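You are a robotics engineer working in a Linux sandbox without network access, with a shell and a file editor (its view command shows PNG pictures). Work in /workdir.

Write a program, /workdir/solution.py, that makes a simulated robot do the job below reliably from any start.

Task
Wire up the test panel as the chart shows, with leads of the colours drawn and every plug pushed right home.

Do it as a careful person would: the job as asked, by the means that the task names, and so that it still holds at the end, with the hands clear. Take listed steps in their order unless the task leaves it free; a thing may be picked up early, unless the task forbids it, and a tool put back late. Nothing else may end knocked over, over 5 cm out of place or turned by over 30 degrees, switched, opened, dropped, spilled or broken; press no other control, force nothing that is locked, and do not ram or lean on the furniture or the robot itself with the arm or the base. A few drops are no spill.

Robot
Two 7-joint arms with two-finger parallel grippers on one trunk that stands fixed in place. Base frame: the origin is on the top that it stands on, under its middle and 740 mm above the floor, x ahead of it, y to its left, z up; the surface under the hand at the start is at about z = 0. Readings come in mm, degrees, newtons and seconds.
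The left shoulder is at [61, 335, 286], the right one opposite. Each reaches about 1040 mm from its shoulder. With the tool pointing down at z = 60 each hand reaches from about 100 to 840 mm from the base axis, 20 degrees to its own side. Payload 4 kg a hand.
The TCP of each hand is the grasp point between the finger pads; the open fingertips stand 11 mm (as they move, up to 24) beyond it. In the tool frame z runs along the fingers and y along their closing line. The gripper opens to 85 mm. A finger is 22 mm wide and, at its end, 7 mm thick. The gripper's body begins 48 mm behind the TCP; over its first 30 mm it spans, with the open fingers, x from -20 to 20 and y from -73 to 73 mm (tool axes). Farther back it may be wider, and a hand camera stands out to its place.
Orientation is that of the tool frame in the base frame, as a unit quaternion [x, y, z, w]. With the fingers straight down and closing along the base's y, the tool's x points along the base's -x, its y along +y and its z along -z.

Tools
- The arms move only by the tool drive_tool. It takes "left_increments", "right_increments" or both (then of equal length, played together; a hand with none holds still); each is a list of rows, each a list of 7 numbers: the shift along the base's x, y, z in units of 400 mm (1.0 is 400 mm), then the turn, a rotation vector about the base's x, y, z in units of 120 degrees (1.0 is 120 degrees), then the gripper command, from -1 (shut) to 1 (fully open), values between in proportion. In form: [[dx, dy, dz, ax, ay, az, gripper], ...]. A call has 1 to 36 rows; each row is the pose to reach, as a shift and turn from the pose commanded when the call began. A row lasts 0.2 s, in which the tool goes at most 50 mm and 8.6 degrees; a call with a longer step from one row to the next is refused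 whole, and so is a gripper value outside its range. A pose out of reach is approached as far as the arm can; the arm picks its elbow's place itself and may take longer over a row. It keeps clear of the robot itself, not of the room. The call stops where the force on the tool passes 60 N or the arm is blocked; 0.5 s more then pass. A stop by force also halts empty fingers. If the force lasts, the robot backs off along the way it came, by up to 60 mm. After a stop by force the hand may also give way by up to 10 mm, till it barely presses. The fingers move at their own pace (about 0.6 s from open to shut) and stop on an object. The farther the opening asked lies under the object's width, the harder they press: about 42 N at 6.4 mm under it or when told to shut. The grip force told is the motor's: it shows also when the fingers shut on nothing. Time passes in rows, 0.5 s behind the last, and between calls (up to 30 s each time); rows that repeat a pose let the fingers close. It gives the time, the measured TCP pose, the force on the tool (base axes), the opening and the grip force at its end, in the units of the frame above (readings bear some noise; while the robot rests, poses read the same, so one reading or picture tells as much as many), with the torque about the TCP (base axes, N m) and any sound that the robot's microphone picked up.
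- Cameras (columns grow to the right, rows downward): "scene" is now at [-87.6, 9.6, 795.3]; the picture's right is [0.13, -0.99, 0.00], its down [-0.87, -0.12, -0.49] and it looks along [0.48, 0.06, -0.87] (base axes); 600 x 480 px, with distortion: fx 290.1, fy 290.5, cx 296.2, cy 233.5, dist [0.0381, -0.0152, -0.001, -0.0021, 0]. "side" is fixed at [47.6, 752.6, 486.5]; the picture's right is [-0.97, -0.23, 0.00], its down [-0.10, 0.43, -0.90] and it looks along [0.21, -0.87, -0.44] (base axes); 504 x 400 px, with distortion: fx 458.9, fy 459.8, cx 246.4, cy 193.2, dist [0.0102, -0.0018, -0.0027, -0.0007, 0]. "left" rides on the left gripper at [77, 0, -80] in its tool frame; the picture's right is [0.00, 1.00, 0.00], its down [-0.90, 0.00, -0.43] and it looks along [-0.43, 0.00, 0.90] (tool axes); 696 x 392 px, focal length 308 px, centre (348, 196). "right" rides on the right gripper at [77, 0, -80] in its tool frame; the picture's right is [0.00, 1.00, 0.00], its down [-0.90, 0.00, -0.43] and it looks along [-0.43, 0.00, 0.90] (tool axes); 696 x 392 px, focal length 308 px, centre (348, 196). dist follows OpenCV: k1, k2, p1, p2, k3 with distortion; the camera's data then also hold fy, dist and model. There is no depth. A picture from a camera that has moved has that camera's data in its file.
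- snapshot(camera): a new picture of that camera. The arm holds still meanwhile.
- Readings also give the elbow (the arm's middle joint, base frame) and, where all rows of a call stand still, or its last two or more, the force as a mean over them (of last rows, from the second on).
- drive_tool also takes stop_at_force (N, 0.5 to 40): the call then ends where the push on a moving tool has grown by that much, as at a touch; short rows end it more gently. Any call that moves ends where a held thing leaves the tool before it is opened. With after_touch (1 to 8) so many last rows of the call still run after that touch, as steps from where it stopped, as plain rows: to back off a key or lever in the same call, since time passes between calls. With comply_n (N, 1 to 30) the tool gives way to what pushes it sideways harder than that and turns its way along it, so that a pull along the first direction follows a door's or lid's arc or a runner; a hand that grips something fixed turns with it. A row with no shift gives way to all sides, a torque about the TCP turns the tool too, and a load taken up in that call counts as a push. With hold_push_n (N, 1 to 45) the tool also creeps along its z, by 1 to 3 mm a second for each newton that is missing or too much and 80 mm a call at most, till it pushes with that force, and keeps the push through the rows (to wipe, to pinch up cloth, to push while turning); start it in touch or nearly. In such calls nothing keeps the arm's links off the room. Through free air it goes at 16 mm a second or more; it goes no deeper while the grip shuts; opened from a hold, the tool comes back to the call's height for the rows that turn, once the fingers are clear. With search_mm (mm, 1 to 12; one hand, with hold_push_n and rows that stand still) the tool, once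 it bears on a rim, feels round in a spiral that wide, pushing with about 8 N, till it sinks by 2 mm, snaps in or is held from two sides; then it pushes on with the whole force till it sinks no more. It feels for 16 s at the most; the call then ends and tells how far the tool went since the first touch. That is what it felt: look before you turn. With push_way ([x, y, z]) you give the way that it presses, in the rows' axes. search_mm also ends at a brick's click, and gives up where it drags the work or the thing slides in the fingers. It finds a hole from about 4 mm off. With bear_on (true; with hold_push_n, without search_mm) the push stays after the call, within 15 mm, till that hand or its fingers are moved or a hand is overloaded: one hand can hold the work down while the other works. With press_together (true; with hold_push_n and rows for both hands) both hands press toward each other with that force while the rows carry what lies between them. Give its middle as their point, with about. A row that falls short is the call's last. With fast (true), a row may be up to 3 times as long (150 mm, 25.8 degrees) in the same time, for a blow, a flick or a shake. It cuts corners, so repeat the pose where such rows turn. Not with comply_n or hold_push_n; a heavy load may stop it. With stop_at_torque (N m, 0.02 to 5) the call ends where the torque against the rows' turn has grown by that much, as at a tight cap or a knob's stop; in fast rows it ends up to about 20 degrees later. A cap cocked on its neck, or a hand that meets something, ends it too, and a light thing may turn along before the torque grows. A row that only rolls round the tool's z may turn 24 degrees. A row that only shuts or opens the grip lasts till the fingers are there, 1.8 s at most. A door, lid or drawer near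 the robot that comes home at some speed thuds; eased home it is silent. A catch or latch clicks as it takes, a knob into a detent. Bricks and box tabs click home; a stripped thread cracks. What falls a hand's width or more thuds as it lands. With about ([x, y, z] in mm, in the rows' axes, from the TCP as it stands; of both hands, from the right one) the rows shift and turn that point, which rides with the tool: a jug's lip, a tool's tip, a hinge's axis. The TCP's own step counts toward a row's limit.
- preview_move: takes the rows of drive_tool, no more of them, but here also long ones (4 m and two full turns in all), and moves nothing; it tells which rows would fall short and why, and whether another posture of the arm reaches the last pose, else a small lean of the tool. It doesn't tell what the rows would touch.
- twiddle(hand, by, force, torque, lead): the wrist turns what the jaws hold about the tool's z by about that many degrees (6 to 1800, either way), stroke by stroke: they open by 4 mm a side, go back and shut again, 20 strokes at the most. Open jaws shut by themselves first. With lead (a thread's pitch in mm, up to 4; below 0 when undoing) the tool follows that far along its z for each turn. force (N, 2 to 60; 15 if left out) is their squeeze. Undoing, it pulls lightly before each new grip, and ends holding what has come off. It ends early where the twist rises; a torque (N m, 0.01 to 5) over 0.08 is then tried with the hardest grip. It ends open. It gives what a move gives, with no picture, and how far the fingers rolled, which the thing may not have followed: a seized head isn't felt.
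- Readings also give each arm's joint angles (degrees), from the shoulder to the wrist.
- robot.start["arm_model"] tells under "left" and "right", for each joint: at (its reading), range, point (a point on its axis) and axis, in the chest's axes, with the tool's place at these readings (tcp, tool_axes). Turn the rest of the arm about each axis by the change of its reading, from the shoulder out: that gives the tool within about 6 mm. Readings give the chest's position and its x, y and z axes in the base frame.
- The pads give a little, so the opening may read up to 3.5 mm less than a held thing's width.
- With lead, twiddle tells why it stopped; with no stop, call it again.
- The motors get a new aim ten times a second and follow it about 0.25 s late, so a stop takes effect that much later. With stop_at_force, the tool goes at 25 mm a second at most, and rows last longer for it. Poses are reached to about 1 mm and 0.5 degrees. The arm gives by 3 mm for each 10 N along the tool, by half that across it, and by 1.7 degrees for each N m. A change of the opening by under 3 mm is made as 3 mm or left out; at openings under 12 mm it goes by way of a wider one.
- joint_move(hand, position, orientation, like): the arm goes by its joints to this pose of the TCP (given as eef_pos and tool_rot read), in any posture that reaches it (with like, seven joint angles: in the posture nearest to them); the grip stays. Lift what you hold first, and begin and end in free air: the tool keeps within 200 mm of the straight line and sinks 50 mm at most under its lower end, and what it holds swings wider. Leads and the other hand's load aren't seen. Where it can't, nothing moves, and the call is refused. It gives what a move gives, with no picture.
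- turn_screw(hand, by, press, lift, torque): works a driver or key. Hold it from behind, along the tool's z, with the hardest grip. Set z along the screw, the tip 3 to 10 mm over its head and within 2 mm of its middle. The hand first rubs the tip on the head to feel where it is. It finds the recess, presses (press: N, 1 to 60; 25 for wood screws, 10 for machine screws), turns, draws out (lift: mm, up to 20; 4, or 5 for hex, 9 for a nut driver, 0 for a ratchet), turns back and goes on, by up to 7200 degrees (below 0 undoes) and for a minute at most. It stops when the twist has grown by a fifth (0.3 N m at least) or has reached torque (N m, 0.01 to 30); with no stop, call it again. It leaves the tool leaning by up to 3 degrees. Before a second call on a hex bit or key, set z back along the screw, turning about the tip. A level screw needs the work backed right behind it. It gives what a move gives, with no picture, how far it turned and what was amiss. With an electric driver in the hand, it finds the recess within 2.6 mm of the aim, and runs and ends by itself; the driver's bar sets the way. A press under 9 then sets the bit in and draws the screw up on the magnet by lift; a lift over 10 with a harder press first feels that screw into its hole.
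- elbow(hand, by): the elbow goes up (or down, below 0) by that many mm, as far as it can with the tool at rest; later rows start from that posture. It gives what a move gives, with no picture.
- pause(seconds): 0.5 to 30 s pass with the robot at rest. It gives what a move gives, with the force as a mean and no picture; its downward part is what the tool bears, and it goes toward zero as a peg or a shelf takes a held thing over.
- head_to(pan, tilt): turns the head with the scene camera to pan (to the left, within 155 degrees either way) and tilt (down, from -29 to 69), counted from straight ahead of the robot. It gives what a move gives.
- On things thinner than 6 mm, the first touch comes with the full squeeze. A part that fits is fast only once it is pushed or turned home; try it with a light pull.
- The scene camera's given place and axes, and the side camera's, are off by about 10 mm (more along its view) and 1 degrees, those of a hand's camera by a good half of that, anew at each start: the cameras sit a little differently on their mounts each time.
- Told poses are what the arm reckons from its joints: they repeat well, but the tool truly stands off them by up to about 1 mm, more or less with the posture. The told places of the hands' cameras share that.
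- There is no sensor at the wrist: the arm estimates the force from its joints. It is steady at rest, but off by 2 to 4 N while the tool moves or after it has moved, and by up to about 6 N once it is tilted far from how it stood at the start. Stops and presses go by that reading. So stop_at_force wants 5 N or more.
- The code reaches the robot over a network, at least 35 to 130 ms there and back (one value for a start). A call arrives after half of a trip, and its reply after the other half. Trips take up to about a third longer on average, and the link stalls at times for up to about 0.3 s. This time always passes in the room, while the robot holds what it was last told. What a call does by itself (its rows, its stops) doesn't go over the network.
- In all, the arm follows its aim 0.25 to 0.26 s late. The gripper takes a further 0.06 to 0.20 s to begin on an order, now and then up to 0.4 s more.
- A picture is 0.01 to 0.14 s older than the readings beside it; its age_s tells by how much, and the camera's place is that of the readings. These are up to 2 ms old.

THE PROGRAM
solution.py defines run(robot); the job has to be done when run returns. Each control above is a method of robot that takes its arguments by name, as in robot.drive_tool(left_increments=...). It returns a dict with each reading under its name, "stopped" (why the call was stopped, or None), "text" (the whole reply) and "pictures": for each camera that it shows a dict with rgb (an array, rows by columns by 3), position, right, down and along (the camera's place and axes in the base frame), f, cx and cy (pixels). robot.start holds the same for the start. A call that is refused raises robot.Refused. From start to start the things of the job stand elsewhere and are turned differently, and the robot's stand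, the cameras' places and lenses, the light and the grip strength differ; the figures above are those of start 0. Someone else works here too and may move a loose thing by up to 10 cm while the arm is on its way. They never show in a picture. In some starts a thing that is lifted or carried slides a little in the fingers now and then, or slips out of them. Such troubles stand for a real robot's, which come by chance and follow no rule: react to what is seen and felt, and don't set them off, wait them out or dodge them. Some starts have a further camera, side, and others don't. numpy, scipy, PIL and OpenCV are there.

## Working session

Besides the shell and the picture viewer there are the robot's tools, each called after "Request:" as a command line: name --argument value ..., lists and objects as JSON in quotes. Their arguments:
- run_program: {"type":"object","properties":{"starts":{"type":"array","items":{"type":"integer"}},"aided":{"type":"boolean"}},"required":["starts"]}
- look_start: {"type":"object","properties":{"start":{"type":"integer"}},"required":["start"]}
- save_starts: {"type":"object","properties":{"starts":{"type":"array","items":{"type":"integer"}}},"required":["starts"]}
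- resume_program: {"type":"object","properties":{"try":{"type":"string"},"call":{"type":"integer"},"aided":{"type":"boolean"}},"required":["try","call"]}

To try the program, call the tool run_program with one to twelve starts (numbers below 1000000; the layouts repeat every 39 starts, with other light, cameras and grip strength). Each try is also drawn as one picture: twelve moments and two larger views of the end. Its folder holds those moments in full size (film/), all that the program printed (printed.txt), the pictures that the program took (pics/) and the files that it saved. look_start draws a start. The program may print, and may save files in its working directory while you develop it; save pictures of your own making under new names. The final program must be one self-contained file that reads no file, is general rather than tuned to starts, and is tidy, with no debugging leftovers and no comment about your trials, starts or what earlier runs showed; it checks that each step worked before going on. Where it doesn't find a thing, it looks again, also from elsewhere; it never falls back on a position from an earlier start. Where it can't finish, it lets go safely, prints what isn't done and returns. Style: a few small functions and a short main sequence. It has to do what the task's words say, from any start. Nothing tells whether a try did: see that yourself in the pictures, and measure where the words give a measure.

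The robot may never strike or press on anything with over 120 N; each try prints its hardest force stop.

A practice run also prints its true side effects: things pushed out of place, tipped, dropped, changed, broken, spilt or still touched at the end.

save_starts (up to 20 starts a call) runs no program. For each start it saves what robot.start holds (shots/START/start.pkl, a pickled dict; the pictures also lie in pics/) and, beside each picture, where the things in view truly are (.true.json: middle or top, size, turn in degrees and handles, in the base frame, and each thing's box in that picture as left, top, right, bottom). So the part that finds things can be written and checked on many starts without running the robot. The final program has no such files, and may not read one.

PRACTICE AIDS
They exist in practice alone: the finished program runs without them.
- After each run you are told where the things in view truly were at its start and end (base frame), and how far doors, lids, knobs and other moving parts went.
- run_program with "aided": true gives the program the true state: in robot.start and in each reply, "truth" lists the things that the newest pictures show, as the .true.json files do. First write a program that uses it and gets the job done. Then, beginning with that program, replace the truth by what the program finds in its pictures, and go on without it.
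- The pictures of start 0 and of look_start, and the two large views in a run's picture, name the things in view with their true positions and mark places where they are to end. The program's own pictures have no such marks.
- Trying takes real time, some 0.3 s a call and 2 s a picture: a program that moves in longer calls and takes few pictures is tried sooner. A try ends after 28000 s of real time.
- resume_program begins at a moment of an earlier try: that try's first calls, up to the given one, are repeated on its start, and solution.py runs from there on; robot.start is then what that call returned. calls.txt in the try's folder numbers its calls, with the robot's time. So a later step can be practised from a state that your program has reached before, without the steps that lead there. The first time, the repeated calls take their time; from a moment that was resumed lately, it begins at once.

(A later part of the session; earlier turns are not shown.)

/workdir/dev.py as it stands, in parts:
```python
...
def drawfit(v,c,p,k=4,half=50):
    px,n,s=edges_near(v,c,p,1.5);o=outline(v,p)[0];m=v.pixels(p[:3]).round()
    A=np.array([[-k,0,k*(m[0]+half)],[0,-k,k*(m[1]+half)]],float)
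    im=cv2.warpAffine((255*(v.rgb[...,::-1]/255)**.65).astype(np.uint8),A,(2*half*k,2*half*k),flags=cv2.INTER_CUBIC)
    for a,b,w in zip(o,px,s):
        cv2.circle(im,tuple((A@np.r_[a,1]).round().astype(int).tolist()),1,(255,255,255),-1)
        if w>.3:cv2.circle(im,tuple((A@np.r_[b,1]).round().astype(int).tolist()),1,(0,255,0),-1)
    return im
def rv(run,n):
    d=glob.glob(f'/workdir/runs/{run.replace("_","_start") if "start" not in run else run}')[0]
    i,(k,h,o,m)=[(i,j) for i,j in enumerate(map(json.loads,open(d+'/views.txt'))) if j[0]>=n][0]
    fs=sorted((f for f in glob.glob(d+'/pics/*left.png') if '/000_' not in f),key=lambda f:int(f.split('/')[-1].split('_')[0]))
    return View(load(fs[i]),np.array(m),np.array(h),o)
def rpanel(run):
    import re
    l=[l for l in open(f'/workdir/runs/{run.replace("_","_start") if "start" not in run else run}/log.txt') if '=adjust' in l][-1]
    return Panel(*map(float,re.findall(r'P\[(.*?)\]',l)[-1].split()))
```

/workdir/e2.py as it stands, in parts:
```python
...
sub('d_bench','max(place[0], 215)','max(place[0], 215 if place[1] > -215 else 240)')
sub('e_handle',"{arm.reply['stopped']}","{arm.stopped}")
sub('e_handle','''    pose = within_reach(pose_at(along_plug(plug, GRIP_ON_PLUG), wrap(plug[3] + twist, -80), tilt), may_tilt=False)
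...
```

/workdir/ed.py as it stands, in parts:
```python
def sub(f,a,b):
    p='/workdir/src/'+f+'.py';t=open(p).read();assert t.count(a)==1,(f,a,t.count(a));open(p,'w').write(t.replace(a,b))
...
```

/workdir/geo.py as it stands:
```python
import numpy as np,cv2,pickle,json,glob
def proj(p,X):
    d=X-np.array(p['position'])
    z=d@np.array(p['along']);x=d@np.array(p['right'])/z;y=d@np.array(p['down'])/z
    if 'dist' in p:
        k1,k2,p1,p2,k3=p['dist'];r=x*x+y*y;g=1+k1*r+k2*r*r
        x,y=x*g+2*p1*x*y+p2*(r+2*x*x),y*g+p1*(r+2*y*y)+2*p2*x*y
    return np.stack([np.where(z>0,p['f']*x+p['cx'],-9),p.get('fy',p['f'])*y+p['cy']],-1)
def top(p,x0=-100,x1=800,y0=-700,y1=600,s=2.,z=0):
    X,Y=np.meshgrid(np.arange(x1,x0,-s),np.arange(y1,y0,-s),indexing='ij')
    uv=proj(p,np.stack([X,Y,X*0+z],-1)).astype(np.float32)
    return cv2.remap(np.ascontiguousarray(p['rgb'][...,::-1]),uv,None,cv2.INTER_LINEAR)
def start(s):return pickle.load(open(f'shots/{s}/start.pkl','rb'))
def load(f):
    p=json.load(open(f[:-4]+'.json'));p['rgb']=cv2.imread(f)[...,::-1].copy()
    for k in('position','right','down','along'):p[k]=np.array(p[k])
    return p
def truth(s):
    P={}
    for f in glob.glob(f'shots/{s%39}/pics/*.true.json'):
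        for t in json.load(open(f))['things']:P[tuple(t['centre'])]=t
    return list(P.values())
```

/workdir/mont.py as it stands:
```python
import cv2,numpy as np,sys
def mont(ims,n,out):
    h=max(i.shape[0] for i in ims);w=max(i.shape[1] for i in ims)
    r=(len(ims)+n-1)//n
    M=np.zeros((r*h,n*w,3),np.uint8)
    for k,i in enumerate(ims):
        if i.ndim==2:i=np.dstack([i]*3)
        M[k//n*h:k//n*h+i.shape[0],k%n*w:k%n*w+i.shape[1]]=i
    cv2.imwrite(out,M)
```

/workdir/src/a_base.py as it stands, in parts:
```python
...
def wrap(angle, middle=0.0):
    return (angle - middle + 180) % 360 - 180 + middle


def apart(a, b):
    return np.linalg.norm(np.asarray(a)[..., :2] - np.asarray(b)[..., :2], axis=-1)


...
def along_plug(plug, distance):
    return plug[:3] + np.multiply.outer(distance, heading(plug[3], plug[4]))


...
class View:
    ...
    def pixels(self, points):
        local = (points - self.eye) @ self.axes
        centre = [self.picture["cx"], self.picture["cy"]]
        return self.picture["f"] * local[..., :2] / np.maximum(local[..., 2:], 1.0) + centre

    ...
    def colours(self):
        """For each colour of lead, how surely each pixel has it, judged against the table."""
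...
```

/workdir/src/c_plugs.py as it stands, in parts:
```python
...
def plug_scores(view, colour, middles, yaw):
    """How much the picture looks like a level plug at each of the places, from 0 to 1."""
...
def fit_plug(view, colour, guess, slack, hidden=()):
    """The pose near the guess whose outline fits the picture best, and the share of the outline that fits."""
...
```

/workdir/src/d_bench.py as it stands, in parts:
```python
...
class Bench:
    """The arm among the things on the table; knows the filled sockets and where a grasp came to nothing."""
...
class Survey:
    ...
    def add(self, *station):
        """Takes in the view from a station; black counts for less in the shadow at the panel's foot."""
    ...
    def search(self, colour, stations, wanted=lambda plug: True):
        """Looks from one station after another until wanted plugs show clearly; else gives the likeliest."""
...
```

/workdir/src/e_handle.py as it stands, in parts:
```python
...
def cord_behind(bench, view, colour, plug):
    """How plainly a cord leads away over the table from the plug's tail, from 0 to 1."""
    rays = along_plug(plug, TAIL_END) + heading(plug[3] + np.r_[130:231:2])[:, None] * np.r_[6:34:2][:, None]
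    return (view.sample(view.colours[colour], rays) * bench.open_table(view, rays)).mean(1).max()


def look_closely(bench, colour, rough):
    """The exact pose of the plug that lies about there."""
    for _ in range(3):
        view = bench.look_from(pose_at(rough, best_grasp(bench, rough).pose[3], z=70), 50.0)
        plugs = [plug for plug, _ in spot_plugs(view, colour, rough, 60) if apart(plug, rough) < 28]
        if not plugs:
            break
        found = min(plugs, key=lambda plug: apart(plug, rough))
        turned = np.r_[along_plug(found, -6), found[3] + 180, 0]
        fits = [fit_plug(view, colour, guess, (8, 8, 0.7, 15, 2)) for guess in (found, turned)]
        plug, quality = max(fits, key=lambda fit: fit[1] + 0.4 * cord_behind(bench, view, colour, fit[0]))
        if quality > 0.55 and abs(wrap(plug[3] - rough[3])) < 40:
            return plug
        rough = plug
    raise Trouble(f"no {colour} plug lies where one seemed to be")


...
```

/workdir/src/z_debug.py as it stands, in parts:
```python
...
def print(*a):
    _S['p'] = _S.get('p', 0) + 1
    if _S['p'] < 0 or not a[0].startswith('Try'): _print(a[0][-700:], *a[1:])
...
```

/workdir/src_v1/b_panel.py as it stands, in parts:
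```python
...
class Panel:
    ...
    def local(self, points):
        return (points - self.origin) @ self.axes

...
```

```bash
cd /workdir && cat src/b_panel.py && cat src/z_debug.py && cat mk.sh ed.py ev.sh dev.py t14.py res.py
```

```text
# ---------------------------------------------------------------- panel and chart

class Panel:
    """The panel's frame: x into its face, y along the sockets toward the first, z up from the table."""

    def __init__(self, x, y, yaw):
        self.origin, self.yaw = np.array([x, y, 0.0]), yaw
        self.axes = Rotation.from_euler("z", yaw, degrees=True).as_matrix()

    def point(self, x, y, z):
        return self.origin + np.stack(np.broadcast_arrays(x, y, z), -1) @ self.axes.T

    def local(self, points):
        return (points - self.origin) @ self.axes

    def socket(self, index):
        return self.point(0, SOCKET_OFFSETS[index], SOCKET_HEIGHT)

    def pose(self, x, y, z, yaw=0.0, tilt=0.0, roll=0.0):
        return pose_at(self.point(x, y, z), self.yaw + yaw, tilt, roll)


def spot_panel(view):
    """Finds the row of twelve dark discs at socket height; None if it is not in the picture."""
    xs, ys = np.arange(200.0, 640.0), np.arange(-520.0, 520.0)
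    grid = np.stack(np.broadcast_arrays(xs[:, None], ys, SOCKET_HEIGHT), -1)

    def circle(radius, angles):
        return [view.sample(view.brightness, grid + radius * heading(90, a), np.nan) for a in angles]

    contrast = np.min(circle(12, (15, -40, -90, -140, 165)), 0) - np.max(circle(4.5, range(0, 360, 60)), 0)
    disc = np.nan_to_num(np.clip(contrast, -0.1, 0.3), nan=0.05).astype(np.float32)
    disc = cv2.dilate(disc, np.ones((3, 9), np.uint8))
    best, panel = 0.12, None
    for yaw in np.arange(-15, 15.1, 0.5):
        shifts = np.outer(SOCKET_OFFSETS, heading(yaw + 90)[:2]).round().astype(int)
        score = cv2.blur(sum(np.roll(disc, -shift, (0, 1)) for shift in shifts) / 12, (5, 3))
        i, j = np.unravel_index(score.argmax(), score.shape)
        if score[i, j] > best:
            best, panel = score[i, j], Panel(xs[i], ys[j], yaw)
    return panel


def sight_sockets(view, panel, leeway):
    """The pixel of each empty socket that shows within leeway of its expected place."""
    step = 0.25
    span = np.arange(-10 - leeway, 10 + leeway + step / 2, step)
    radius = np.hypot(*np.meshgrid(*[np.arange(-10, 10 + step / 2, step)] * 2))
    pattern = (ramp(radius, 7.1, 8.3) + 0.3 * ramp(abs(radius - 2.8), 1, 0)).astype(np.float32)
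    sightings = {}
    for index, offset in enumerate(SOCKET_OFFSETS):
        patch = view.sample(view.brightness, panel.point(0, offset + span, SOCKET_HEIGHT + span[:, None]))
        _, match, _, place = cv2.minMaxLoc(cv2.matchTemplate(np.exp(patch), pattern, cv2.TM_CCOEFF_NORMED))
        y, z = np.array(place) * step - leeway
        if match > 0.88 and max(abs(y), abs(z)) < leeway:
            sightings[index] = view.pixels(panel.point(0, offset + y, SOCKET_HEIGHT + z))
    return sightings


def adjust(views, panel, mount, leeway):
    """The panel's place and the camera's mounting error that agree best with all the views."""
    sightings = [(view, seen) for view in views if (seen := sight_sockets(view, panel, leeway))]
    if len(sightings) < 0.6 * len(views):
        raise Trouble("the sockets do not show where the panel seemed to be")

    def misfit(values):
        trial, errors = Panel(*values[6:]), [values[:6] * np.repeat([0.1, 0.8], 3)]
        for view in views:
            view.remount(values[:6])
        for view, seen in sightings:
            errors.append((view.pixels(trial.socket(list(seen))) - list(seen.values())).ravel())
        return np.concatenate(errors)

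    values = least_squares(misfit, np.r_[mount, panel.origin[:2], panel.yaw], loss="soft_l1", f_scale=0.5).x
    misfit(values)
    return Panel(*values[6:]), values[:6]


def chart_dots(ink):
    """The chart's twelve dots from left to right: the thick spots of ink that make an even row."""
    depth = cv2.distanceTransform((ink.max(2) > 0.42).astype(np.uint8), cv2.DIST_L2, 5)
    for core in (4.5, 3.8, 5.3, 3.0):
        _, _, sizes, spots = cv2.connectedComponentsWithStats((depth > core).astype(np.uint8))
        spots = spots[sizes[:, 2:4].max(1) < 14]
        spots = spots[np.argsort(spots[:, 0])]
        for first, last in combinations(range(len(spots)), 2):
            way = unit(spots[last] - spots[first])
            between = spots[first:last + 1]
            row = between[abs((between - spots[first]) @ [-way[1], way[0]]) < 2.5]
            gaps = np.diff(row[:, 0])
            if len(row) == 12 and way[0] > 0.9 and gaps.min() > max(15, 0.6 * gaps.max()):
                return row
    return None


def arc_match(share, start, end):
    """How well the best bow that hangs between two dots lies on ink of their colour."""
    angle = np.linspace(0.15, np.pi - 0.15, 50)[:, None]
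    sags = np.array([(skew * sag, sag) for sag in range(12, 90) for skew in np.arange(-0.5, 0.51, 0.04)])
    arcs = (start + end) / 2 + np.cos(angle) * (end - start) / 2 + np.sin(angle) ** 0.6 * sags[:, None]
    return cv2.remap(share, arcs.astype(np.float32), None, cv2.INTER_LINEAR).mean(1).max()


def pairings(dots, pairs):
    """All ways to use up the dots with the given pairs."""
    if not dots:
        return [[]]
    return [[(dots[0], other)] + rest for other in dots if (dots[0], other) in pairs
            for rest in pairings([dot for dot in dots[1:] if dot != other], pairs)]


def chart_links(view):
    """The links drawn on the chart as (left socket, right socket, colour); None if not all are clear."""
    rgb = cv2.GaussianBlur(view.rgb[::-1, ::-1].copy(), (0, 0), 0.6)
    ink = 1 - rgb / (cv2.morphologyEx(rgb, cv2.MORPH_CLOSE, square(25)) + 1)
    dots = chart_dots(ink * (1 - view.fingers[::-1, ::-1, None]))
    if dots is None:
        return None
    kinds = (ink @ unit(1 - np.array(list(INKS.values()))).T).argmax(2)
    dot_kinds = [kinds[round(y), round(x)] for x, y in dots]
    shares = [((kinds == kind) * ramp(ink.max(2), 0.15, 0.4)).astype(np.float32) for kind in range(len(INKS))]
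    matches = {(i, j): arc_match(shares[dot_kinds[i]], dots[i], dots[j])
               for i, j in combinations(range(12), 2) if dot_kinds[i] == dot_kinds[j]}
    options = pairings(list(range(12)), [pair for pair in matches if matches[pair] > 0.78])
    best = max(options, key=lambda pairs: sum(map(matches.get, pairs)), default=None)
    return best and [(i, j, list(INKS)[dot_kinds[i]]) for i, j in best]




# ---- dev logging
import json as _json, time as _time, traceback as _tb
_DROP = 0.07
_S = dict(n=0, t=0, d=0, log=None)
def _f(x):
    if isinstance(x, (Held, Grasp)): return '(' + ' '.join(_f(y) for y in x) + ')'
    if isinstance(x, np.ndarray): return '[' + ' '.join('%.1f' % v for v in x) + ']' if x.ndim == 1 and len(x) < 9 else '#'
    if isinstance(x, (list, tuple)): return '(' + ' '.join(_f(y) for y in x) + ')' if len(x) < 8 else '#'
    if isinstance(x, (float, np.floating)): return '%.2f' % x
    if isinstance(x, Panel): return 'P' + _f(np.r_[x.origin[:2], x.yaw])
    if isinstance(x, View): return 'v%s' % x.picture.get('n')
    if isinstance(x, (Bench, Arm, Survey)) or callable(x): return ''
    return str(x)
def _log(*a):
    with open('log.txt', 'a') as f: f.write('%d %.0fs %s%s\n' % (_S['n'], _S['t'], ' ' * _S['d'], ' '.join(map(_f, a))))
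def _wrap(name):
    fn = globals()[name]
    def w(*a, **k):
        n = _S['n']
        if name in _OUTER: _log('>' + name, *a)
        _S['d'] += 1
        try: r = fn(*a, **k)
        except Exception as e:
            _S['d'] -= 1
            if not hasattr(e, 'seen'):
                e.seen = 1; _log('!!', name, repr(e))
            raise
        _S['d'] -= 1
        if name not in _OUTER or r is not None: _log('=' + name, *([] if name in _OUTER else a), '->', r)
        return r
    globals()[name] = w
_OUTER = 'park plug_first_end plug_second_end pick_up trail_lead lay_down enter_socket let_go pull_out grip_seated'.split()
for _n in _OUTER + 'adjust chart_links fit_plug roomiest socket_shift push_home seat_gap'.split(): _wrap(_n)
_look = Arm.look
def _look2(self):
    v = _look(self); v.picture['n'] = _S['n']
    with open('views.txt', 'a') as f: f.write(_json.dumps([_S['n'], v.hand.tolist(), v.opening, list(self.mount)]) + '\n')
    return v
Arm.look = _look2
_add = Survey.add
def _add2(self, *st):
    k = {c: len(v) for c, v in self.sightings.items()}
    _add(self, *st); _log('survey', *['%s(%d %d %d %d)' % (c[:3], *self.bench.panel.local(p[:3])[:2], p[3], 100 * s) for c in k for p, s in self.sightings[c][k[c]:] if s > .4])
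    return self
Survey.add = _add2
class _Proxy:
    def __init__(s, r): s.r = r; s.start = r.start; s.Refused = r.Refused
    def __getattr__(s, name):
        def call(**k):
            rows = k.get('left_increments', [])
            drop = len(rows) > 8 and rows[0][6] == -1 and _S.get('w', 0) > 6 and _S['rng'].random() < _DROP
            if drop:
                i = _S['rng'].integers(3, min(len(rows), 27)); k['left_increments'] = rows[:i] + [rows[i - 1][:6] + [-.5]] * 4 + [rows[i - 1]] * 4
            r = getattr(s.r, name)(**k); _S['n'] += 1; _S['w'] = r.get('left_width', _S.get('w'))
            if drop: r = dict(r, stopped='x' * 28 + 'INJECTED at ' + _f(np.array(r['left_eef_pos'])))
            if 'left_eef_pos' in r:
                _S['t'] = r['t']; turn = Rotation.from_quat(r['left_tool_rot']) * DOWN.inv()
                extra = [l for l in r['text'].split('\n') if not l.startswith(('t:', 'left_', 'right_', 'chest', 'head pan', 'stops so')) and 'joints allow' not in l]
                with open('moves.txt', 'a') as f:
                    f.write(' '.join(map(_f, [_S['n'], '%.0fs' % r['t'], np.r_[r['left_eef_pos'] - turn.apply([0, 0, GRIP_DEPTH]), turn.as_euler('ZYX', degrees=True) * [1, -1, 1]], 'F', np.array(r['left_ft_force']), 'w', r['left_width'], 'q', *np.round(r['left_joint angles']).astype(int), *extra])) + '\n')
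                if r['stopped']: _log('STOP', r['stopped'][28:75], np.array(r['left_ft_force']))
            return r
        return call
_print = print
def print(*a):
    _S['p'] = _S.get('p', 0) + 1
    if _S['p'] < 0 or not a[0].startswith('Try'): _print(a[0][-700:], *a[1:])
_run = run
def run(robot):
    t = _time.process_time(); _S['rng'] = np.random.default_rng(int(robot.start['pictures']['left']['rgb'].sum()))
    try: _run(_Proxy(robot))
    except Exception: _log(_tb.format_exc()); print(_tb.format_exc()[-700:])
    print('end', _S['n'], _S['t'], round(_time.process_time() - t))
cd /workdir; if [ "$1" = final ]; then cat src/[a-y]_*.py > solution.py; else cat src/[a-z]_*.py > solution.py; fi; python -c "import solution"
def sub(f,a,b):
    p='/workdir/src/'+f+'.py';t=open(p).read();assert t.count(a)==1,(f,a,t.count(a));open(p,'w').write(t.replace(a,b))
def fn(f,name,new):
    import re
    p='/workdir/src/'+f+'.py';t=open(p).read()
    m=re.search(r'^( *)(def|class) '+name+r'\b.*?\n(?=\n+(?! \1)\1?\S|\n*\Z)',t,re.S|re.M);assert m,name
    open(p,'w').write(t[:m.start()]+new.lstrip('\n')+(t[m.end():] if new else t[m.end():].lstrip('\n')))
for d in runs/$1_start*; do echo "== ${d#runs/} oor $(grep -c 'out of reach' $d/moves.txt) lay $(grep -c '>lay_down' $d/log.txt)"; grep -E '!!|STOP|>pull_out|>grip_seated' $d/log.txt | grep -v xxxx | sed -E "s/ [0-9]+s +/ /; s/Trouble//; s/the force on the tool//" | cut -c1-75 | awk '{k=$0; sub(/^[0-9]+ /,"",k); if(k!=p){print}; p=k}' | head -${2:-6}; done
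import glob,json,sys,time
for f in sorted(glob.glob('/workdir/src/[a-y]_*.py')):exec(compile(open(f).read(),f,'exec'))
from geo import load,truth
from mont import mont
np.set_printoptions(precision=2,suppress=True,linewidth=190)
def mkview(f,mount=np.zeros(6),opening=85):
    p=load(f);A=np.stack([p['right'],p['down'],p['along']],1)
    T=Rotation.from_matrix(A@np.array([[0,1,0],[-.9026,0,-.4305],[-.4305,0,.9026]]))
    g=p['position']+T.apply([-76.8,0,80+GRIP_DEPTH])
    return View(p,np.array(mount),np.r_[g,(T*DOWN.inv()).as_euler('ZYX',degrees=True)*[1,-1,1]],opening)
def drawfit(v,c,p,k=4,half=50):
    px,n,s=edges_near(v,c,p,1.5);o=outline(v,p)[0];m=v.pixels(p[:3]).round()
    A=np.array([[-k,0,k*(m[0]+half)],[0,-k,k*(m[1]+half)]],float)
    im=cv2.warpAffine((255*(v.rgb[...,::-1]/255)**.65).astype(np.uint8),A,(2*half*k,2*half*k),flags=cv2.INTER_CUBIC)
    for a,b,w in zip(o,px,s):
        cv2.circle(im,tuple((A@np.r_[a,1]).round().astype(int).tolist()),1,(255,255,255),-1)
        if w>.3:cv2.circle(im,tuple((A@np.r_[b,1]).round().astype(int).tolist()),1,(0,255,0),-1)
    return im
def rv(run,n):
    d=glob.glob(f'/workdir/runs/{run.replace("_","_start") if "start" not in run else run}')[0]
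    i,(k,h,o,m)=[(i,j) for i,j in enumerate(map(json.loads,open(d+'/views.txt'))) if j[0]>=n][0]
    fs=sorted((f for f in glob.glob(d+'/pics/*left.png') if '/000_' not in f),key=lambda f:int(f.split('/')[-1].split('_')[0]))
    return View(load(fs[i]),np.array(m),np.array(h),o)
def rpanel(run):
    import re
    l=[l for l in open(f'/workdir/runs/{run.replace("_","_start") if "start" not in run else run}/log.txt') if '=adjust' in l][-1]
    return Panel(*map(float,re.findall(r'P\[(.*?)\]',l)[-1].split()))
exec(open('dev.py').read())
import re
ims=[]
for a in sys.argv[1:]:
    run,n=a.split('/');n=int(n)
    l=[l for l in open(f'runs/{run.replace("_","_start")}/log.txt') if f'=fit_plug v{n} ' in l][-1]
    m=re.search(r'v\d+ (\w+) .*-> \(\[(.*?)\]',l);p=np.array(m[2].split(),float)
    v=rv(run,n);v=v.from_hand() if abs(p[0])<30 else v
    im=drawfit(v,m[1],p,3,60);cv2.putText(im,a,(3,14),0,.5,(0,255,255));ims.append(im)
mont(ims,4,'v/m.png')
import sys,json,glob,re
run,body=sys.argv[1],sys.stdin.read()
d='/workdir/runs/'+run
mount=json.loads(open(d+'/views.txt').readlines()[-1])[3]
P=re.findall(r'P\[(.*?)\]',[l for l in open(d+'/log.txt') if '=adjust' in l][-1])[-1].split()
src=''.join(open(f).read() for f in sorted(glob.glob('/workdir/src/[a-y]_*.py')))
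src+=f'''
def run(robot):
    robot.start=robot.pause(seconds=0.5)
    arm=Arm(robot);arm.opening=0 if arm.width<14 else arm.width;arm.mount=np.array({mount});panel=Panel({",".join(P)});bench=Bench(arm,panel)
'''+''.join('    '+l+'\n' for l in body.split('\n'))
open('/workdir/solution.py','w').write(src+re.sub(r'_DROP = .*','_DROP = 0',open('/workdir/src/z_debug.py').read()))
```

```bash
cd /workdir && sed -i 's/^_DROP = .*/_DROP = 0/' src/z_debug.py && sed -n 1,400p runs/014_start2/log.txt | awk '$1>=222 && $1<=262' | cut -c1-200; grep -n "v179\|v176\|v182" runs/012_start47/log.txt | cut -c1-200; ls runs | tr '\n' ' '
```

```text
222 395s   =fit_plug v222 red [315.0 56.6 42.0 0.0 0.0] (4 1 0.10 1 0.20) (front pin) -> ([313.1 56.4 42.0 -0.1 0.0] 1.00)
222 395s  =seat_gap  red 4 -> -0.04
225 398s survey red(-108 138 30 44) yel(-56 -311 -24 98) yel(-30 -258 -24 98) blu(-13 416 126 99) bla(-29 -182 0 73) bla(-29 -126 0 57) bla(-60 -123 168 48) bla(-62 -182 174 45)
225 398s >plug_first_end  3 black
228 402s  survey red(-109 138 30 43) yel(-55 -311 -24 99) yel(-30 -259 -24 98) blu(-13 415 126 96) bla(-28 -182 0 74) bla(-28 -125 0 58) bla(-61 -127 -174 45) bla(-61 -182 174 44)
228 402s  =roomiest  # [225.1 -58.5 0.0] # 45 -> [225.1 -43.5 5.6 -64.6 0.0]
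228 402s  >pick_up  black [296.3 -182.0 5.6 0.0 0.0]
231 407s   =fit_plug v231 black [296.3 -182.0 5.6 0.0 0.0] (8 8 0.70 15 2) -> ([294.9 -182.6 5.6 -2.3 -0.6] 0.71)
231 407s   =fit_plug v231 black [290.3 -182.0 5.6 180.0 0.0] (8 8 0.70 15 2) -> ([288.9 -182.5 5.8 177.2 -2.0] 0.57)
234 409s   =fit_plug v234 black [294.9 -182.6 5.6 -2.3 -0.6] (4 4 0.50 8 3) -> ([294.1 -182.3 5.6 -4.2 -1.2] 0.49)
237 413s   =fit_plug v237 black [5.2 0.0 -1.1 0.0 -0.0] (3 1 0.25 0.50 2) -> ([4.9 2.1 -1.2 -0.1 -4.2] 0.42)
237 413s  =pick_up -> (black [4.9 2.1 -1.2 -0.1 -4.2] True)
237 413s  >trail_lead  [208.3 -90.6 5.6] 50 [278.1 94.4 42.8 0.2 4.2 0.0]
240 437s  >enter_socket  (black [4.9 2.1 -1.2 -0.1 -4.2] True) 3
243 440s   =fit_plug v243 black [4.9 2.1 -1.2 -0.1 -4.2] (0.40 1 3 0.50 6) -> ([4.8 1.6 0.1 -0.4 -2.5] 0.48)
243 440s   =socket_shift v243 P[325.1 0.6 0.0] 3 -> [0.0 0.0 0.0]
245 444s  =enter_socket -> (True (black [4.9 2.1 -1.2 -0.1 -4.2] True))
259 458s  =push_home  [1.0 0.0 0.0] -> False
103:179 357s   =fit_plug v179 black [395.4 -192.1 5.6 -6.0 0.0] (8 8 0.70 15 2) -> ([395.5 -192.3 5.2 -8.7 -3.2] 0.68)
104:179 357s   =fit_plug v179 black [389.4 -191.5 5.6 174.0 0.0] (8 8 0.70 15 2) -> ([388.4 -191.2 5.6 170.3 0.6] 0.69)
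003_start0 004_start0 005_start0 006_start0 007_start0 008_start1 008_start10 008_start13 008_start15 008_start21 008_start22 008_start3 008_start30 008_start37 008_start38 008_start7 008_start8 009_start0 010_start1 010_start13 010_start21 010_start22 010_start3 010_start30 010_start37 010_start8 011_start0 012_start12 012_start19 012_start20 012_start29 012_start36 012_start47 012_start52 012_start54 012_start61 012_start69 013_start52 014_start17 014_start18 014_start2 014_start4 014_start47 014_start5 014_start68 014_start69 015_start47 
```

```bash
cd /workdir && cat > t20.py <<'EOF'
exec(open('dev.py').read())
ims=[]
for run,n,g in [('014_2',231,[296.3,-182,5.6,0,0]),('012_47',179,[395.4,-192.1,5.6,-6,0])]:
    v=rv(run,n);P=rpanel(run);b=Bench(None,P);g=np.array(g,float)
    res=[]
    t=time.time()
    for flip in (0,180):
        for s in (-18,-12,-6,0,6,12):
            guess=np.r_[along_plug(g,s),g[3]+flip,0]
            p,q=fit_plug(v,'black',guess,(8,8,.7,15,2))
            c=cord_behind(b,v,'black',p)
            sc=plug_scores(v,'black',p[None,:3],p[3])[0]
            print(run,flip,s,p,round(q,2),round(c,2),round(sc,2));res.append((q+.4*c,p))
    print(time.time()-t)
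    p=max(res,key=lambda r:r[0])[1]
    ims.append(drawfit(v,'black',p,3,60))
    m=v.pixels(p[:3]).round();k=3;half=60
    A=np.array([[-k,0,k*(m[0]+half)],[0,-k,k*(m[1]+half)]],float)
    ims.append(cv2.cvtColor(cv2.warpAffine((255*v.colours['black']).astype(np.uint8),A,(360,360)),cv2.COLOR_GRAY2BGR))
mont(ims,4,'v/m.png')
EOF
rm -f v/m.png; python t20.py
```

```text
014_2 0 -18 [ 279.88 -182.54    6.24    2.61    4.55] 0.55 1.0 0.33
014_2 0 -12 [ 283.85 -182.43    5.86    1.33    0.01] 0.84 1.0 0.56
014_2 0 -6 [ 293.42 -182.43    5.93   -2.35    2.25] 0.64 1.0 0.48
014_2 0 0 [ 294.92 -182.48    5.6    -2.14   -0.67] 0.74 1.0 0.53
014_2 0 6 [ 298.38 -183.94    5.57   -8.16    0.39] 0.53 0.98 0.36
014_2 0 12 [ 307.63 -182.84    5.65   -0.99   -1.11] 0.39 0.98 0.16
014_2 180 -18 [ 279.9  -182.56    6.03  180.85   -3.71] 0.67 0.03 0.32
014_2 180 -12 [ 284.24 -182.4     5.95  179.49   -2.75] 0.6 0.03 0.26
014_2 180 -6 [ 288.99 -182.5     5.77  177.11   -2.18] 0.55 0.03 0.29
014_2 180 0 [ 295.64 -182.86    5.62  176.38   -0.37] 0.47 0.0 0.13
014_2 180 6 [ 302.61 -182.94    5.83  178.11   -3.6 ] 0.4 0.0 0.04
014_2 180 12 [ 305.63 -180.78    5.95  175.16   -4.45] 0.44 0.0 0.06
1.0107977390289307
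012_47 0 -18 [ 376.16 -189.91    5.7    -4.84    1.31] 0.53 0.89 0.13
012_47 0 -12 [ 386.78 -190.95    5.76   -7.82    0.6 ] 0.85 0.98 0.57
012_47 0 -6 [ 386.91 -190.97    5.74   -7.8     0.34] 0.87 0.97 0.59
012_47 0 0 [ 395.38 -192.3     5.16   -8.72   -3.04] 0.69 1.0 0.9
012_47 0 6 [ 397.43 -192.4     5.43   -7.38   -2.84] 0.56 1.0 0.71
012_47 0 12 [ 408.43 -194.17    5.88   -8.95    3.26] 0.4 1.0 0.32
012_47 180 -18 [ 379.22 -189.98    5.67  171.93    0.69] 0.62 0.11 0.32
012_47 180 -12 [ 385.14 -190.66    5.44  171.15    2.08] 0.8 0.0 0.47
012_47 180 -6 [ 388.49 -191.21    5.55  170.36    0.6 ] 0.69 0.01 0.34
012_47 180 0 [ 396.29 -192.12    5.47  173.51    2.11] 0.49 0.0 0.14
012_47 180 6 [ 397.71 -192.98    5.4   168.11    3.33] 0.53 0.0 0.11
012_47 180 12 [ 406.72 -192.63    5.69  173.51   -1.39] 0.31 0.0 0.04
0.9435336589813232
```

View /workdir/v/m.png

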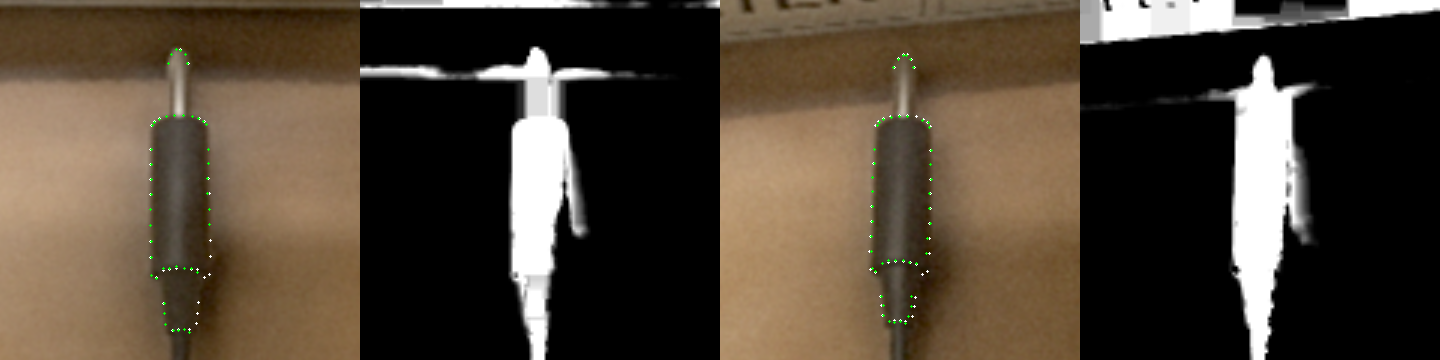

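```bash
cd /workdir && python - <<'EOF'
from ed import *
sub('e_handle','''        turned = np.r_[along_plug(found, -6), found[3] + 180, 0]
        fits = [fit_plug(view, colour, guess, (8, 8, 0.7, 15, 2)) for guess in (found, turned)]
''','''        guesses = [np.r_[along_plug(found, shift), found[3] + flip, 0] for shift in (-12, -6, 0) for flip in (0, 180)]
        fits = [fit_plug(view, colour, guess, (8, 8, 0.7, 15, 2)) for guess in guesses]
''')
EOF
cat > t21.py <<'EOF'
exec(open('dev.py').read())
import re
from multiprocessing import Pool
def one(d):
    run=d.split('/')[-1];L=open(d+'/log.txt').readlines();out=[];seen=set()
    try:P=rpanel(run)
    except Exception:return []
    b=Bench(None,P)
    for l in L:
        m=re.search(r'=fit_plug v(\d+) (\w+) \[(.*?)\] \(8 8.*-> \(\[(.*?)\] (\S+)\)',l)
        if m and m[1] not in seen:
            seen.add(m[1]);v=rv(run,int(m[1]));c=m[2];g=np.array(m[3].split(),float);old=np.array(m[4].split(),float)
            fits=[fit_plug(v,c,np.r_[along_plug(g,s),g[3]+f,0],(8,8,.7,15,2)) for s in (-12,-6,0,6) for f in (0,180)]
            sc=[q+.4*cord_behind(b,v,c,p) for p,q in fits];i=np.argmax(sc);p,q=fits[i]
            other=max([s for s,(pp,_) in zip(sc,fits) if apart(pp,p)>3 or abs(wrap(pp[3]-p[3]))>30])
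            out.append((run,m[1],c,apart(p,old),wrap(p[3]-old[3]),q,float(m[5]),sc[i]-other,i))
    return out
with Pool(8) as pool:R=sum(pool.map(one,sorted(glob.glob('runs/01[24]_start*'))),[])
print(len(R))
for r in R:
    if r[3]>1.5 or abs(r[4])>4 or r[5]<.75 or r[7]<.1:print(*r[:3],*np.round(r[3:],2))
EOF
nproc; time python t21.py
```

```text
2
278
012_start20 171 black 7.16 177.05 0.77 0.48 0.18 3.0
012_start47 179 black 8.69 0.9 0.87 0.68 0.17 2.0
012_start47 181 black 6.31 1.36 0.89 0.65 0.22 2.0
012_start47 231 black 3.24 -0.0 0.72 0.68 0.03 2.0
012_start47 261 black 0.15 -0.06 0.71 0.74 0.12 4.0
012_start47 289 black 11.64 10.78 0.53 0.48 0.0 6.0
012_start47 305 black 0.11 -0.24 0.73 0.74 0.1 4.0
012_start47 516 black 13.19 -173.7 0.51 0.47 0.19 1.0
014_start2 231 black 11.05 3.63 0.84 0.71 0.1 0.0
014_start2 408 blue 1.68 0.05 0.83 0.77 0.23 2.0
014_start47 220 black 8.63 1.32 0.84 0.72 0.16 0.0
014_start5 500 yellow 0.88 0.25 0.68 0.64 0.07 2.0
014_start69 326 black 0.09 0.05 0.81 0.8 0.09 4.0
real	1m31.479s
user	2m56.594s
sys	0m0.586s
```

```bash
cd /workdir && cat > t22.py <<'EOF'
exec(open('dev.py').read())
import re
ims=[]
for a in sys.argv[1:]:
    run,n=a.split('/');n=int(n);P=rpanel(run);b=Bench(None,P)
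    l=[l for l in open(f'runs/{run.replace("_","_start")}/log.txt') if f'=fit_plug v{n} ' in l][0]
    m=re.search(r'=fit_plug v(\d+) (\w+) \[(.*?)\]',l);v=rv(run,n);c=m[2];g=np.array(m[3].split(),float)
    fits=[fit_plug(v,c,np.r_[along_plug(g,s),g[3]+f,0],(8,8,.7,15,2)) for s in (-12,-6,0) for f in (0,180)]
    p,q=max(fits,key=lambda f:f[1]+.4*cord_behind(b,v,c,f[0]))
    im=drawfit(v,c,p,2,90);cv2.putText(im,a+' %.2f'%q,(3,14),0,.5,(0,255,255));ims.append(im)
mont(ims,3,'v/m.png')
EOF
rm -f v/m.png; python t22.py 012_20/171 012_47/231 012_47/289 012_47/516 014_47/220 014_5/500
```

```text
(no output)
```

View /workdir/v/m.png

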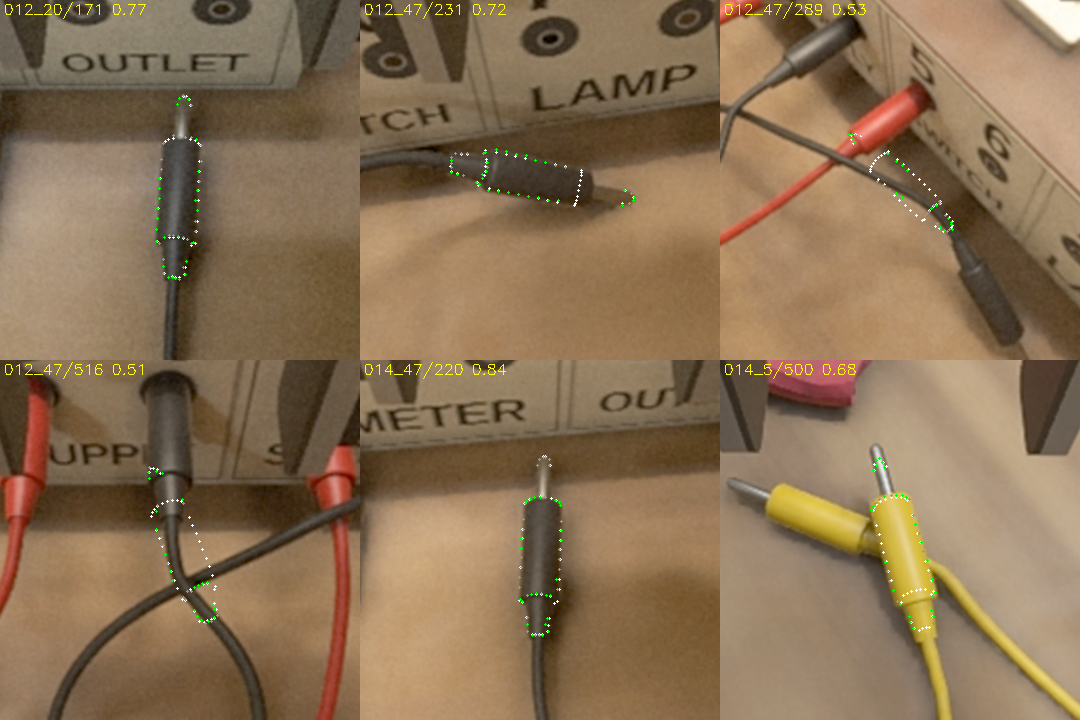

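```bash
cd /workdir && cat > t23.py <<'EOF'
exec(open('dev.py').read())
import re
for d in sorted(glob.glob(f'runs/{sys.argv[1]}_start*')):
    run=d.split('/')[-1]
    try:P=rpanel(run)
    except Exception:continue
    out=[];last=''
    for l in open(d+'/log.txt'):
        m=re.search(r'>(park|plug_first_end|plug_second_end)',l)
        if m:last=m[1]
        m=re.search(r'>pick_up +(\w+) \[(.*?)\]',l)
        if m and last in('park','plug_first_end'):
            p=np.array(m[2].split(),float);out.append('%s%s(%d %d %d)'%('P' if last=='park' else '',m[1][:3],*P.local(p[:3])[:2],p[3]));last=''
    print(run[4:],*out)
EOF
python t23.py 012; ls runs/012_start12
```

```text
start12 Pyel(-89 95 0) Pblu(-31 257 -12) red(-88 -25 -24) red(24 309 0) bla(-120 -151 6) yel(-87 -287 30) blu(-11 396 -174) yel(-15 472 -162)
start19 Pyel(-72 43 -18) Pblu(-77 174 -6) red(-22 348 -6) red(-40 -2 0) bla(-148 -61 0) yel(-107 -319 30) blu(189 394 30) yel(187 460 12)
start20 Pyel(-80 80 12) Pblu(-155 125 -6) red(-50 303 -36) red(-53 -44 -6) bla(-26 -196 0) yel(-158 -240 0) blu(194 477 36) yel(-17 383 -162)
start29 Pyel(-124 13 -12) Pblu(-53 180 6) red(-122 284 6) red(-77 -42 -12) bla(-62 -144 0) yel(0 -342 -6) yel(7 -285 -6) blu(191 383 -24) yel(188 479 6)
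start36 Pyel(-85 43 0) Pblu(-113 219 24) red(-29 312 -6) red(-96 -28 -18) bla(-54 -178 24) yel(25 -342 0) blu(-17 393 -150) yel(138 463 36)
start47 Pyel(-78 21 -6) Pblu(-56 160 6) red(7 314 -36) red(-120 -27 12) bla(-29 -142 -6) yel(-22 -300 -30) blu(-29 359 138) yel(46 432 18)
start54 Pyel(-53 35 6) Pblu(-75 141 24) red(-5 300 18) red(-104 -16 6) bla(-102 -125 -6) yel(-140 -266 18) blu(-16 405 162) yel(189 469 12)
start61 Pyel(-91 79 -18) Pblu(-160 126 -24) red(-4 344 6) red(-100 -37 -24) bla(-59 -174 0) yel(-65 -289 12) blu(-9 383 138) yel(192 423 -36)
start69 Pyel(-39 79 6) Pblu(-124 187 -6) red(-15 308 36) red(-96 -30 12) bla(-69 -184 -48) yel(18 -337 -6) blu(189 398 -6) yel(176 449 -18)
calls.txt
film
film.png
log.txt
moves.txt
pics
printed.txt
solution.py
views.txt
```

```bash
cd /workdir && grep -n "push_home.*False" runs/01[024]_start*/log.txt | cut -c1-80; grep -h "seat_gap" runs/01[24]_start*/log.txt | awk '{print $4, $NF}' | python -c "
import sys,collections,numpy as np
D=collections.defaultdict(list)
for l in sys.stdin:
    c,g=l.split();D[c].append(float(g) if g!='None' else np.nan)
for c,g in D.items():print(c,len(g),np.isnan(g).sum(),np.nanpercentile(g,[0,1,5,50,95,99,100]).round(2))
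"
```

```text
runs/014_start2/log.txt:123:259 458s  =push_home  [1.0 0.0 0.0] -> False
runs/014_start47/log.txt:171:353 611s  =push_home  [1.0 0.0 0.0] -> False
runs/014_start47/log.txt:177:375 634s  =push_home  [1.0 0.0 0.0] -> False
red 144 0 [-1.46 -1.3  -1.05 -0.56  0.    0.4   0.52]
black 69 0 [-1.24 -1.19 -1.13 -0.55  0.04  1.87  5.24]
yellow 145 0 [-1.08 -1.   -0.78 -0.32  0.93  1.48  1.82]
blue 72 0 [-1.2  -1.14 -1.03 -0.55  0.65  0.86  0.92]
```

```bash
cd /workdir && awk '$1>=338 && $1<=353' runs/014_start47/moves.txt | cut -c1-100; echo; awk '$1>=244 && $1<=275' runs/014_start2/moves.txt | cut -c1-100; grep -h "seat_gap" runs/01[24]_start*/log.txt | awk '$NF>0.7' ; cat > t24.py <<'EOF'
import glob,re,numpy as np,sys
for d in sorted(glob.glob(f'runs/{sys.argv[1]}_start*')):
    L=open(d+'/moves.txt').readlines();out=[]
    for i,l in enumerate(L):
        if 'snap' in l:
            out.append('%d/%d'%tuple(-float(re.search(r'F \[(\S+)',L[j])[1]) for j in (i-1,i+1)))
    print(d[5:],*out)
EOF
python t24.py '01[24]'
```

```text
338 593s [384.9 -30.2 44.2 0.2 4.4 -0.2] F [-0.3 -0.5 -0.4] w 11.50 q 17 54 -57 100 -121 -58 -98
339 595s [396.8 -29.9 43.8 -0.0 4.0 0.5] F [-5.2 -1.3 -0.9] w 11.50 q 17 55 -57 97 -122 -60 -95
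340 596s [399.6 -29.9 43.8 0.1 3.9 0.5] F [-5.7 -1.9 -0.5] w 11.50 q 17 55 -57 97 -122 -60 -94
341 597s [401.3 -30.0 44.0 0.1 3.8 0.5] F [-8.5 -1.0 0.3] w 11.50 q 17 56 -57 96 -122 -60 -94
342 598s [402.9 -29.9 44.2 -0.0 3.6 0.6] F [-12.6 0.6 1.7] w 11.50 q 16 56 -57 96 -123 -60 -93
343 599s [403.3 -29.8 44.0 -0.2 3.3 0.5] F [-16.1 0.6 1.8] w 11.50 q 16 56 -57 96 -123 -60 -93
344 600s [404.3 -29.8 44.3 -0.2 3.1 0.6] F [-20.5 2.1 4.9] w 11.50 q 16 56 -57 95 -123 -61 -92
345 601s [405.0 -29.8 44.5 -0.2 2.9 0.7] F [-24.7 3.2 5.8] w 11.50 q 16 56 -57 95 -123 -61 -92
346 602s [405.4 -29.8 44.6 -0.4 2.6 0.8] F [-29.6 4.5 7.2] w 11.50 q 16 56 -57 94 -124 -61 -91
347 603s [405.7 -30.0 44.3 -0.2 2.1 0.9] F [-31.1 4.7 7.6] w 11.50 q 16 56 -57 94 -124 -62 -91
348 604s [405.9 -30.1 44.2 -0.0 1.6 0.8] F [-31.6 3.6 6.8] w 11.50 q 16 57 -57 94 -125 -62 -90
349 605s [406.2 -30.0 44.1 0.3 0.8 0.8] F [-31.8 4.0 7.1] w 11.50 q 16 57 -57 93 -126 -62 -90
350 606s [406.4 -30.2 44.0 0.8 0.3 0.8] F [-31.9 5.0 7.1] w 11.50 q 16 57 -57 92 -126 -62 -89
351 607s [406.3 -30.4 44.0 0.9 -0.3 0.9] F [-32.0 5.5 6.0] w 11.50 q 16 57 -57 92 -127 -62 -88
352 609s [406.3 -29.7 42.7 0.1 3.6 0.3] F [-1.1 -2.6 -4.7] w 11.50 q 16 56 -57 96 -122 -60 -93
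353 611s [406.2 -29.8 42.9 0.1 3.2 0.3] F [0.3 -1.4 -0.5] w 24.40 q 16 56 -57 95 -122 -60 -93

244 441s [286.2 93.8 43.7 0.3 4.0 -0.1] F [-1.8 0.2 -0.8] w 11.60 q 5 47 -66 129 -112 -50 -118
245 444s [300.1 94.3 42.8 0.3 4.0 -0.1] F [-1.5 -0.1 -1.4] w 11.60 q 4 48 -66 128 -112 -51 -115
246 444s [302.8 94.0 42.6 0.3 3.9 -0.1] F [-4.2 0.1 -0.2] w 11.60 q 3 48 -66 127 -112 -51 -114
247 446s [306.3 95.8 41.2 0.5 3.8 0.2] F [-3.8 3.6 -3.4] w 11.60 q 3 49 -66 127 -112 -52 -114
248 446s [308.6 96.0 41.5 0.3 3.6 0.2] F [-5.7 4.2 -4.0] w 11.60 q 3 49 -66 126 -112 -52 -113
249 448s [311.8 95.8 41.7 0.3 3.4 0.2] F [-4.8 3.6 -4.0] w 11.60 q 2 49 -66 126 -113 -52 -112
250 448s [311.9 95.8 41.8 0.3 3.2 0.2] F [-11.0 3.8 -0.6] w 11.60 q 2 49 -66 126 -113 -52 -111
251 449s [313.7 95.8 41.9 0.2 2.9 0.2] F [-15.1 2.3 -2.1] w 11.60 q 2 50 -66 125 -114 -52 -110
252 450s [313.8 95.9 42.0 -0.0 2.5 0.3] F [-21.5 3.6 0.0] w 11.60 q 1 50 -66 125 -114 -52 -109
253 451s [313.8 95.9 42.1 -0.0 2.1 0.3] F [-27.0 4.5 1.3] w 11.60 q 1 50 -66 124 -115 -52 -109
254 452s [314.0 96.2 42.2 -0.1 1.7 0.3] F [-33.7 3.5 2.6] w 11.60 q 1 50 -66 124 -115 -53 -108
255 453s [314.0 96.2 42.3 -0.1 1.3 0.2] F [-35.8 3.6 3.3] w 11.60 q 1 50 -66 124 -116 -53 -107
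256 454s [314.1 96.1 42.4 -0.0 0.8 0.3] F [-36.5 1.9 3.2] w 11.60 q 0 50 -66 123 -116 -53 -106
257 455s [313.8 96.2 42.6 0.1 0.1 0.5] F [-36.7 -0.1 2.8] w 11.60 q 0 51 -67 123 -117 -54 -106
258 457s [313.5 96.0 41.8 0.2 3.4 0.1] F [-1.8 2.6 -1.8] w 11.60 q 2 49 -65 126 -113 -52 -111
259 458s [313.6 94.1 42.6 -0.0 3.8 0.1] F [-4.1 2.1 -1.8] w 24.00 q 2 49 -65 126 -113 -52 -112
260 460s [315.4 94.1 90.7 0.2 4.1 -0.1] F [0.3 -0.1 -2.0] w 24.00 q -2 44 -73 123 -121 -57 -105
261 461s [282.8 96.5 90.4 0.2 0.0 0.1] F [-1.8 -0.7 -0.1] w 36.00 q -2 45 -74 124 -126 -56 -104
262 462s [282.7 96.4 65.7 0.2 -0.1 0.1] F [-2.7 0.4 -0.9] w 36.00 q 0 47 -71 126 -121 -54 -108
264 463s [299.8 96.4 64.9 0.2 0.0 0.1] F [-0.9 -0.8 -1.6] w 24.00 q -1 48 -70 124 -121 -55 -105
265 464s [299.8 96.4 65.0 0.2 0.0 0.1] F [-0.9 -0.9 -1.6] w 24.00 q -1 48 -70 124 -121 -55 -105
266 466s [300.1 96.4 43.0 0.2 0.0 0.1] F [-1.2 -1.1 -0.7] w 24.00 q 1 50 -67 125 -116 -53 -108
267 468s [300.1 96.0 43.0 0.2 0.0 0.1] F [-1.4 -1.5 0.1] w 11.60 q 1 50 -67 125 -116 -53 -108
268 469s [300.1 96.1 43.2 0.1 -0.5 0.2] F [-7.6 -0.7 1.7] w 11.60 q 0 51 -68 124 -117 -53 -108
269 470s [302.2 96.1 43.2 0.0 -0.6 0.1] F [-9.5 -1.4 0.9] w 11.60 q 0 51 -68 124 -117 -53 -107
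270 471s [305.3 96.2 43.4 0.0 -0.6 0.1] F [-11.1 -1.3 1.0] w 11.60 q 0 51 -68 124 -117 -53 -106 hear
271 472s [305.2 96.3 43.6 -0.1 -1.0 0.2] F [-18.2 -0.2 2.2] w 11.60 q 0 51 -68 123 -118 -54 -105
272 473s [305.3 96.2 43.3 0.1 -0.3 0.0] F [-4.1 -3.3 -0.5] w 11.60 q 0 51 -67 124 -117 -53 -106
273 474s [306.0 96.5 43.1 0.1 -0.3 0.0] F [-2.0 -1.6 0.0] w 24.00 q 0 51 -67 124 -117 -53 -106
274 475s [305.9 96.3 90.3 0.1 -0.0 -0.1] F [-0.8 0.9 -1.4] w 24.00 q -4 46 -74 121 -125 -58 -101
275 477s [283.1 96.8 90.3 0.0 -0.0 -0.1] F [-0.4 1.6 -0.9] w 36.00 q -2 45 -75 124 -126 -56 -104
333 601s  =seat_gap  blue 10 -> 0.92
394 717s =seat_gap  yellow 11 -> 0.75
424 754s =seat_gap  yellow 9 -> 0.91
414 746s =seat_gap  blue 10 -> 0.83
416 748s =seat_gap  yellow 9 -> 1.38
418 749s =seat_gap  yellow 8 -> 1.28
412 764s =seat_gap  yellow 9 -> 0.93
416 768s =seat_gap  blue 7 -> 0.81
263 462s  =seat_gap  black 3 -> 5.24
488 804s =seat_gap  yellow 9 -> 1.24
357 614s  =seat_gap  yellow 5 -> 1.82
379 637s  =seat_gap  yellow 5 -> 1.45
609 1001s =seat_gap  yellow 5 -> 1.51
592 1057s  =seat_gap  yellow 9 -> 1.28
012_start12 18/22 16/21 16/21 7/15 16/20 19/22 15/19 14/18 14/18 15/22 20/25 21/23
012_start19 11/20 10/14 12/16 22/26 20/25 14/19 10/16 14/17 16/20 20/23 17/21 16/19
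012_start20 11/17 16/22 14/22 14/23 20/25 14/22 15/20 10/13 22/22 8/15 14/21 15/20
012_start29 10/19 23/25 11/15 16/21 22/25 19/24 17/22 23/26 10/21 22/24 13/16 18/21
012_start36 14/22 9/16 16/21 8/14 10/16 15/17 20/25 17/21 14/18 19/21 10/17 8/12
012_start47 16/21 14/20 19/25 8/18 16/26 14/17 17/21 16/22 18/21 16/20 13/20
012_start52
012_start54 17/22 21/24 10/15 12/16 11/14 20/23 10/13 15/17 18/24 17/18 10/13 17/21
012_start61 10/17 9/18 9/19 15/19 20/24 13/16 16/19 12/16 19/23 7/14 11/13 14/16
012_start69 21/22 17/21 17/23 20/24 12/16 11/15 8/12 20/23 18/21 7/10 20/23 11/13
014_start17 14/19 19/23 15/18 11/19 10/16 13/18 26/29 18/25 13/16 17/21 17/20 20/23
014_start18 23/28 18/22 24/28 19/23 21/26 13/18 19/23 12/21 20/26 8/16 17/19 20/23
014_start2 13/17 9/12 15/20 16/25 9/18 12/17 20/22 22/26 20/24 14/19 18/22 11/13
014_start4 31/30 19/23 16/22 9/16 9/16 14/18 11/15 10/19 15/20 13/15 24/26 18/20
014_start47 11/16 13/22 19/23 9/16 14/19 9/14 19/23 9/14 13/17 13/15 12/16
014_start5 16/21 13/23 13/22 7/17 18/24 14/16 14/18 16/19 16/23 14/18 15/20 22/25
014_start68 14/17 13/18 19/23 9/16 11/14 13/17 16/21 18/22 19/22 14/21 18/22 16/21
014_start69 21/24 17/21 19/23 17/21 12/21 14/18 12/17 19/20 18/20 9/15 17/19 17/20
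```

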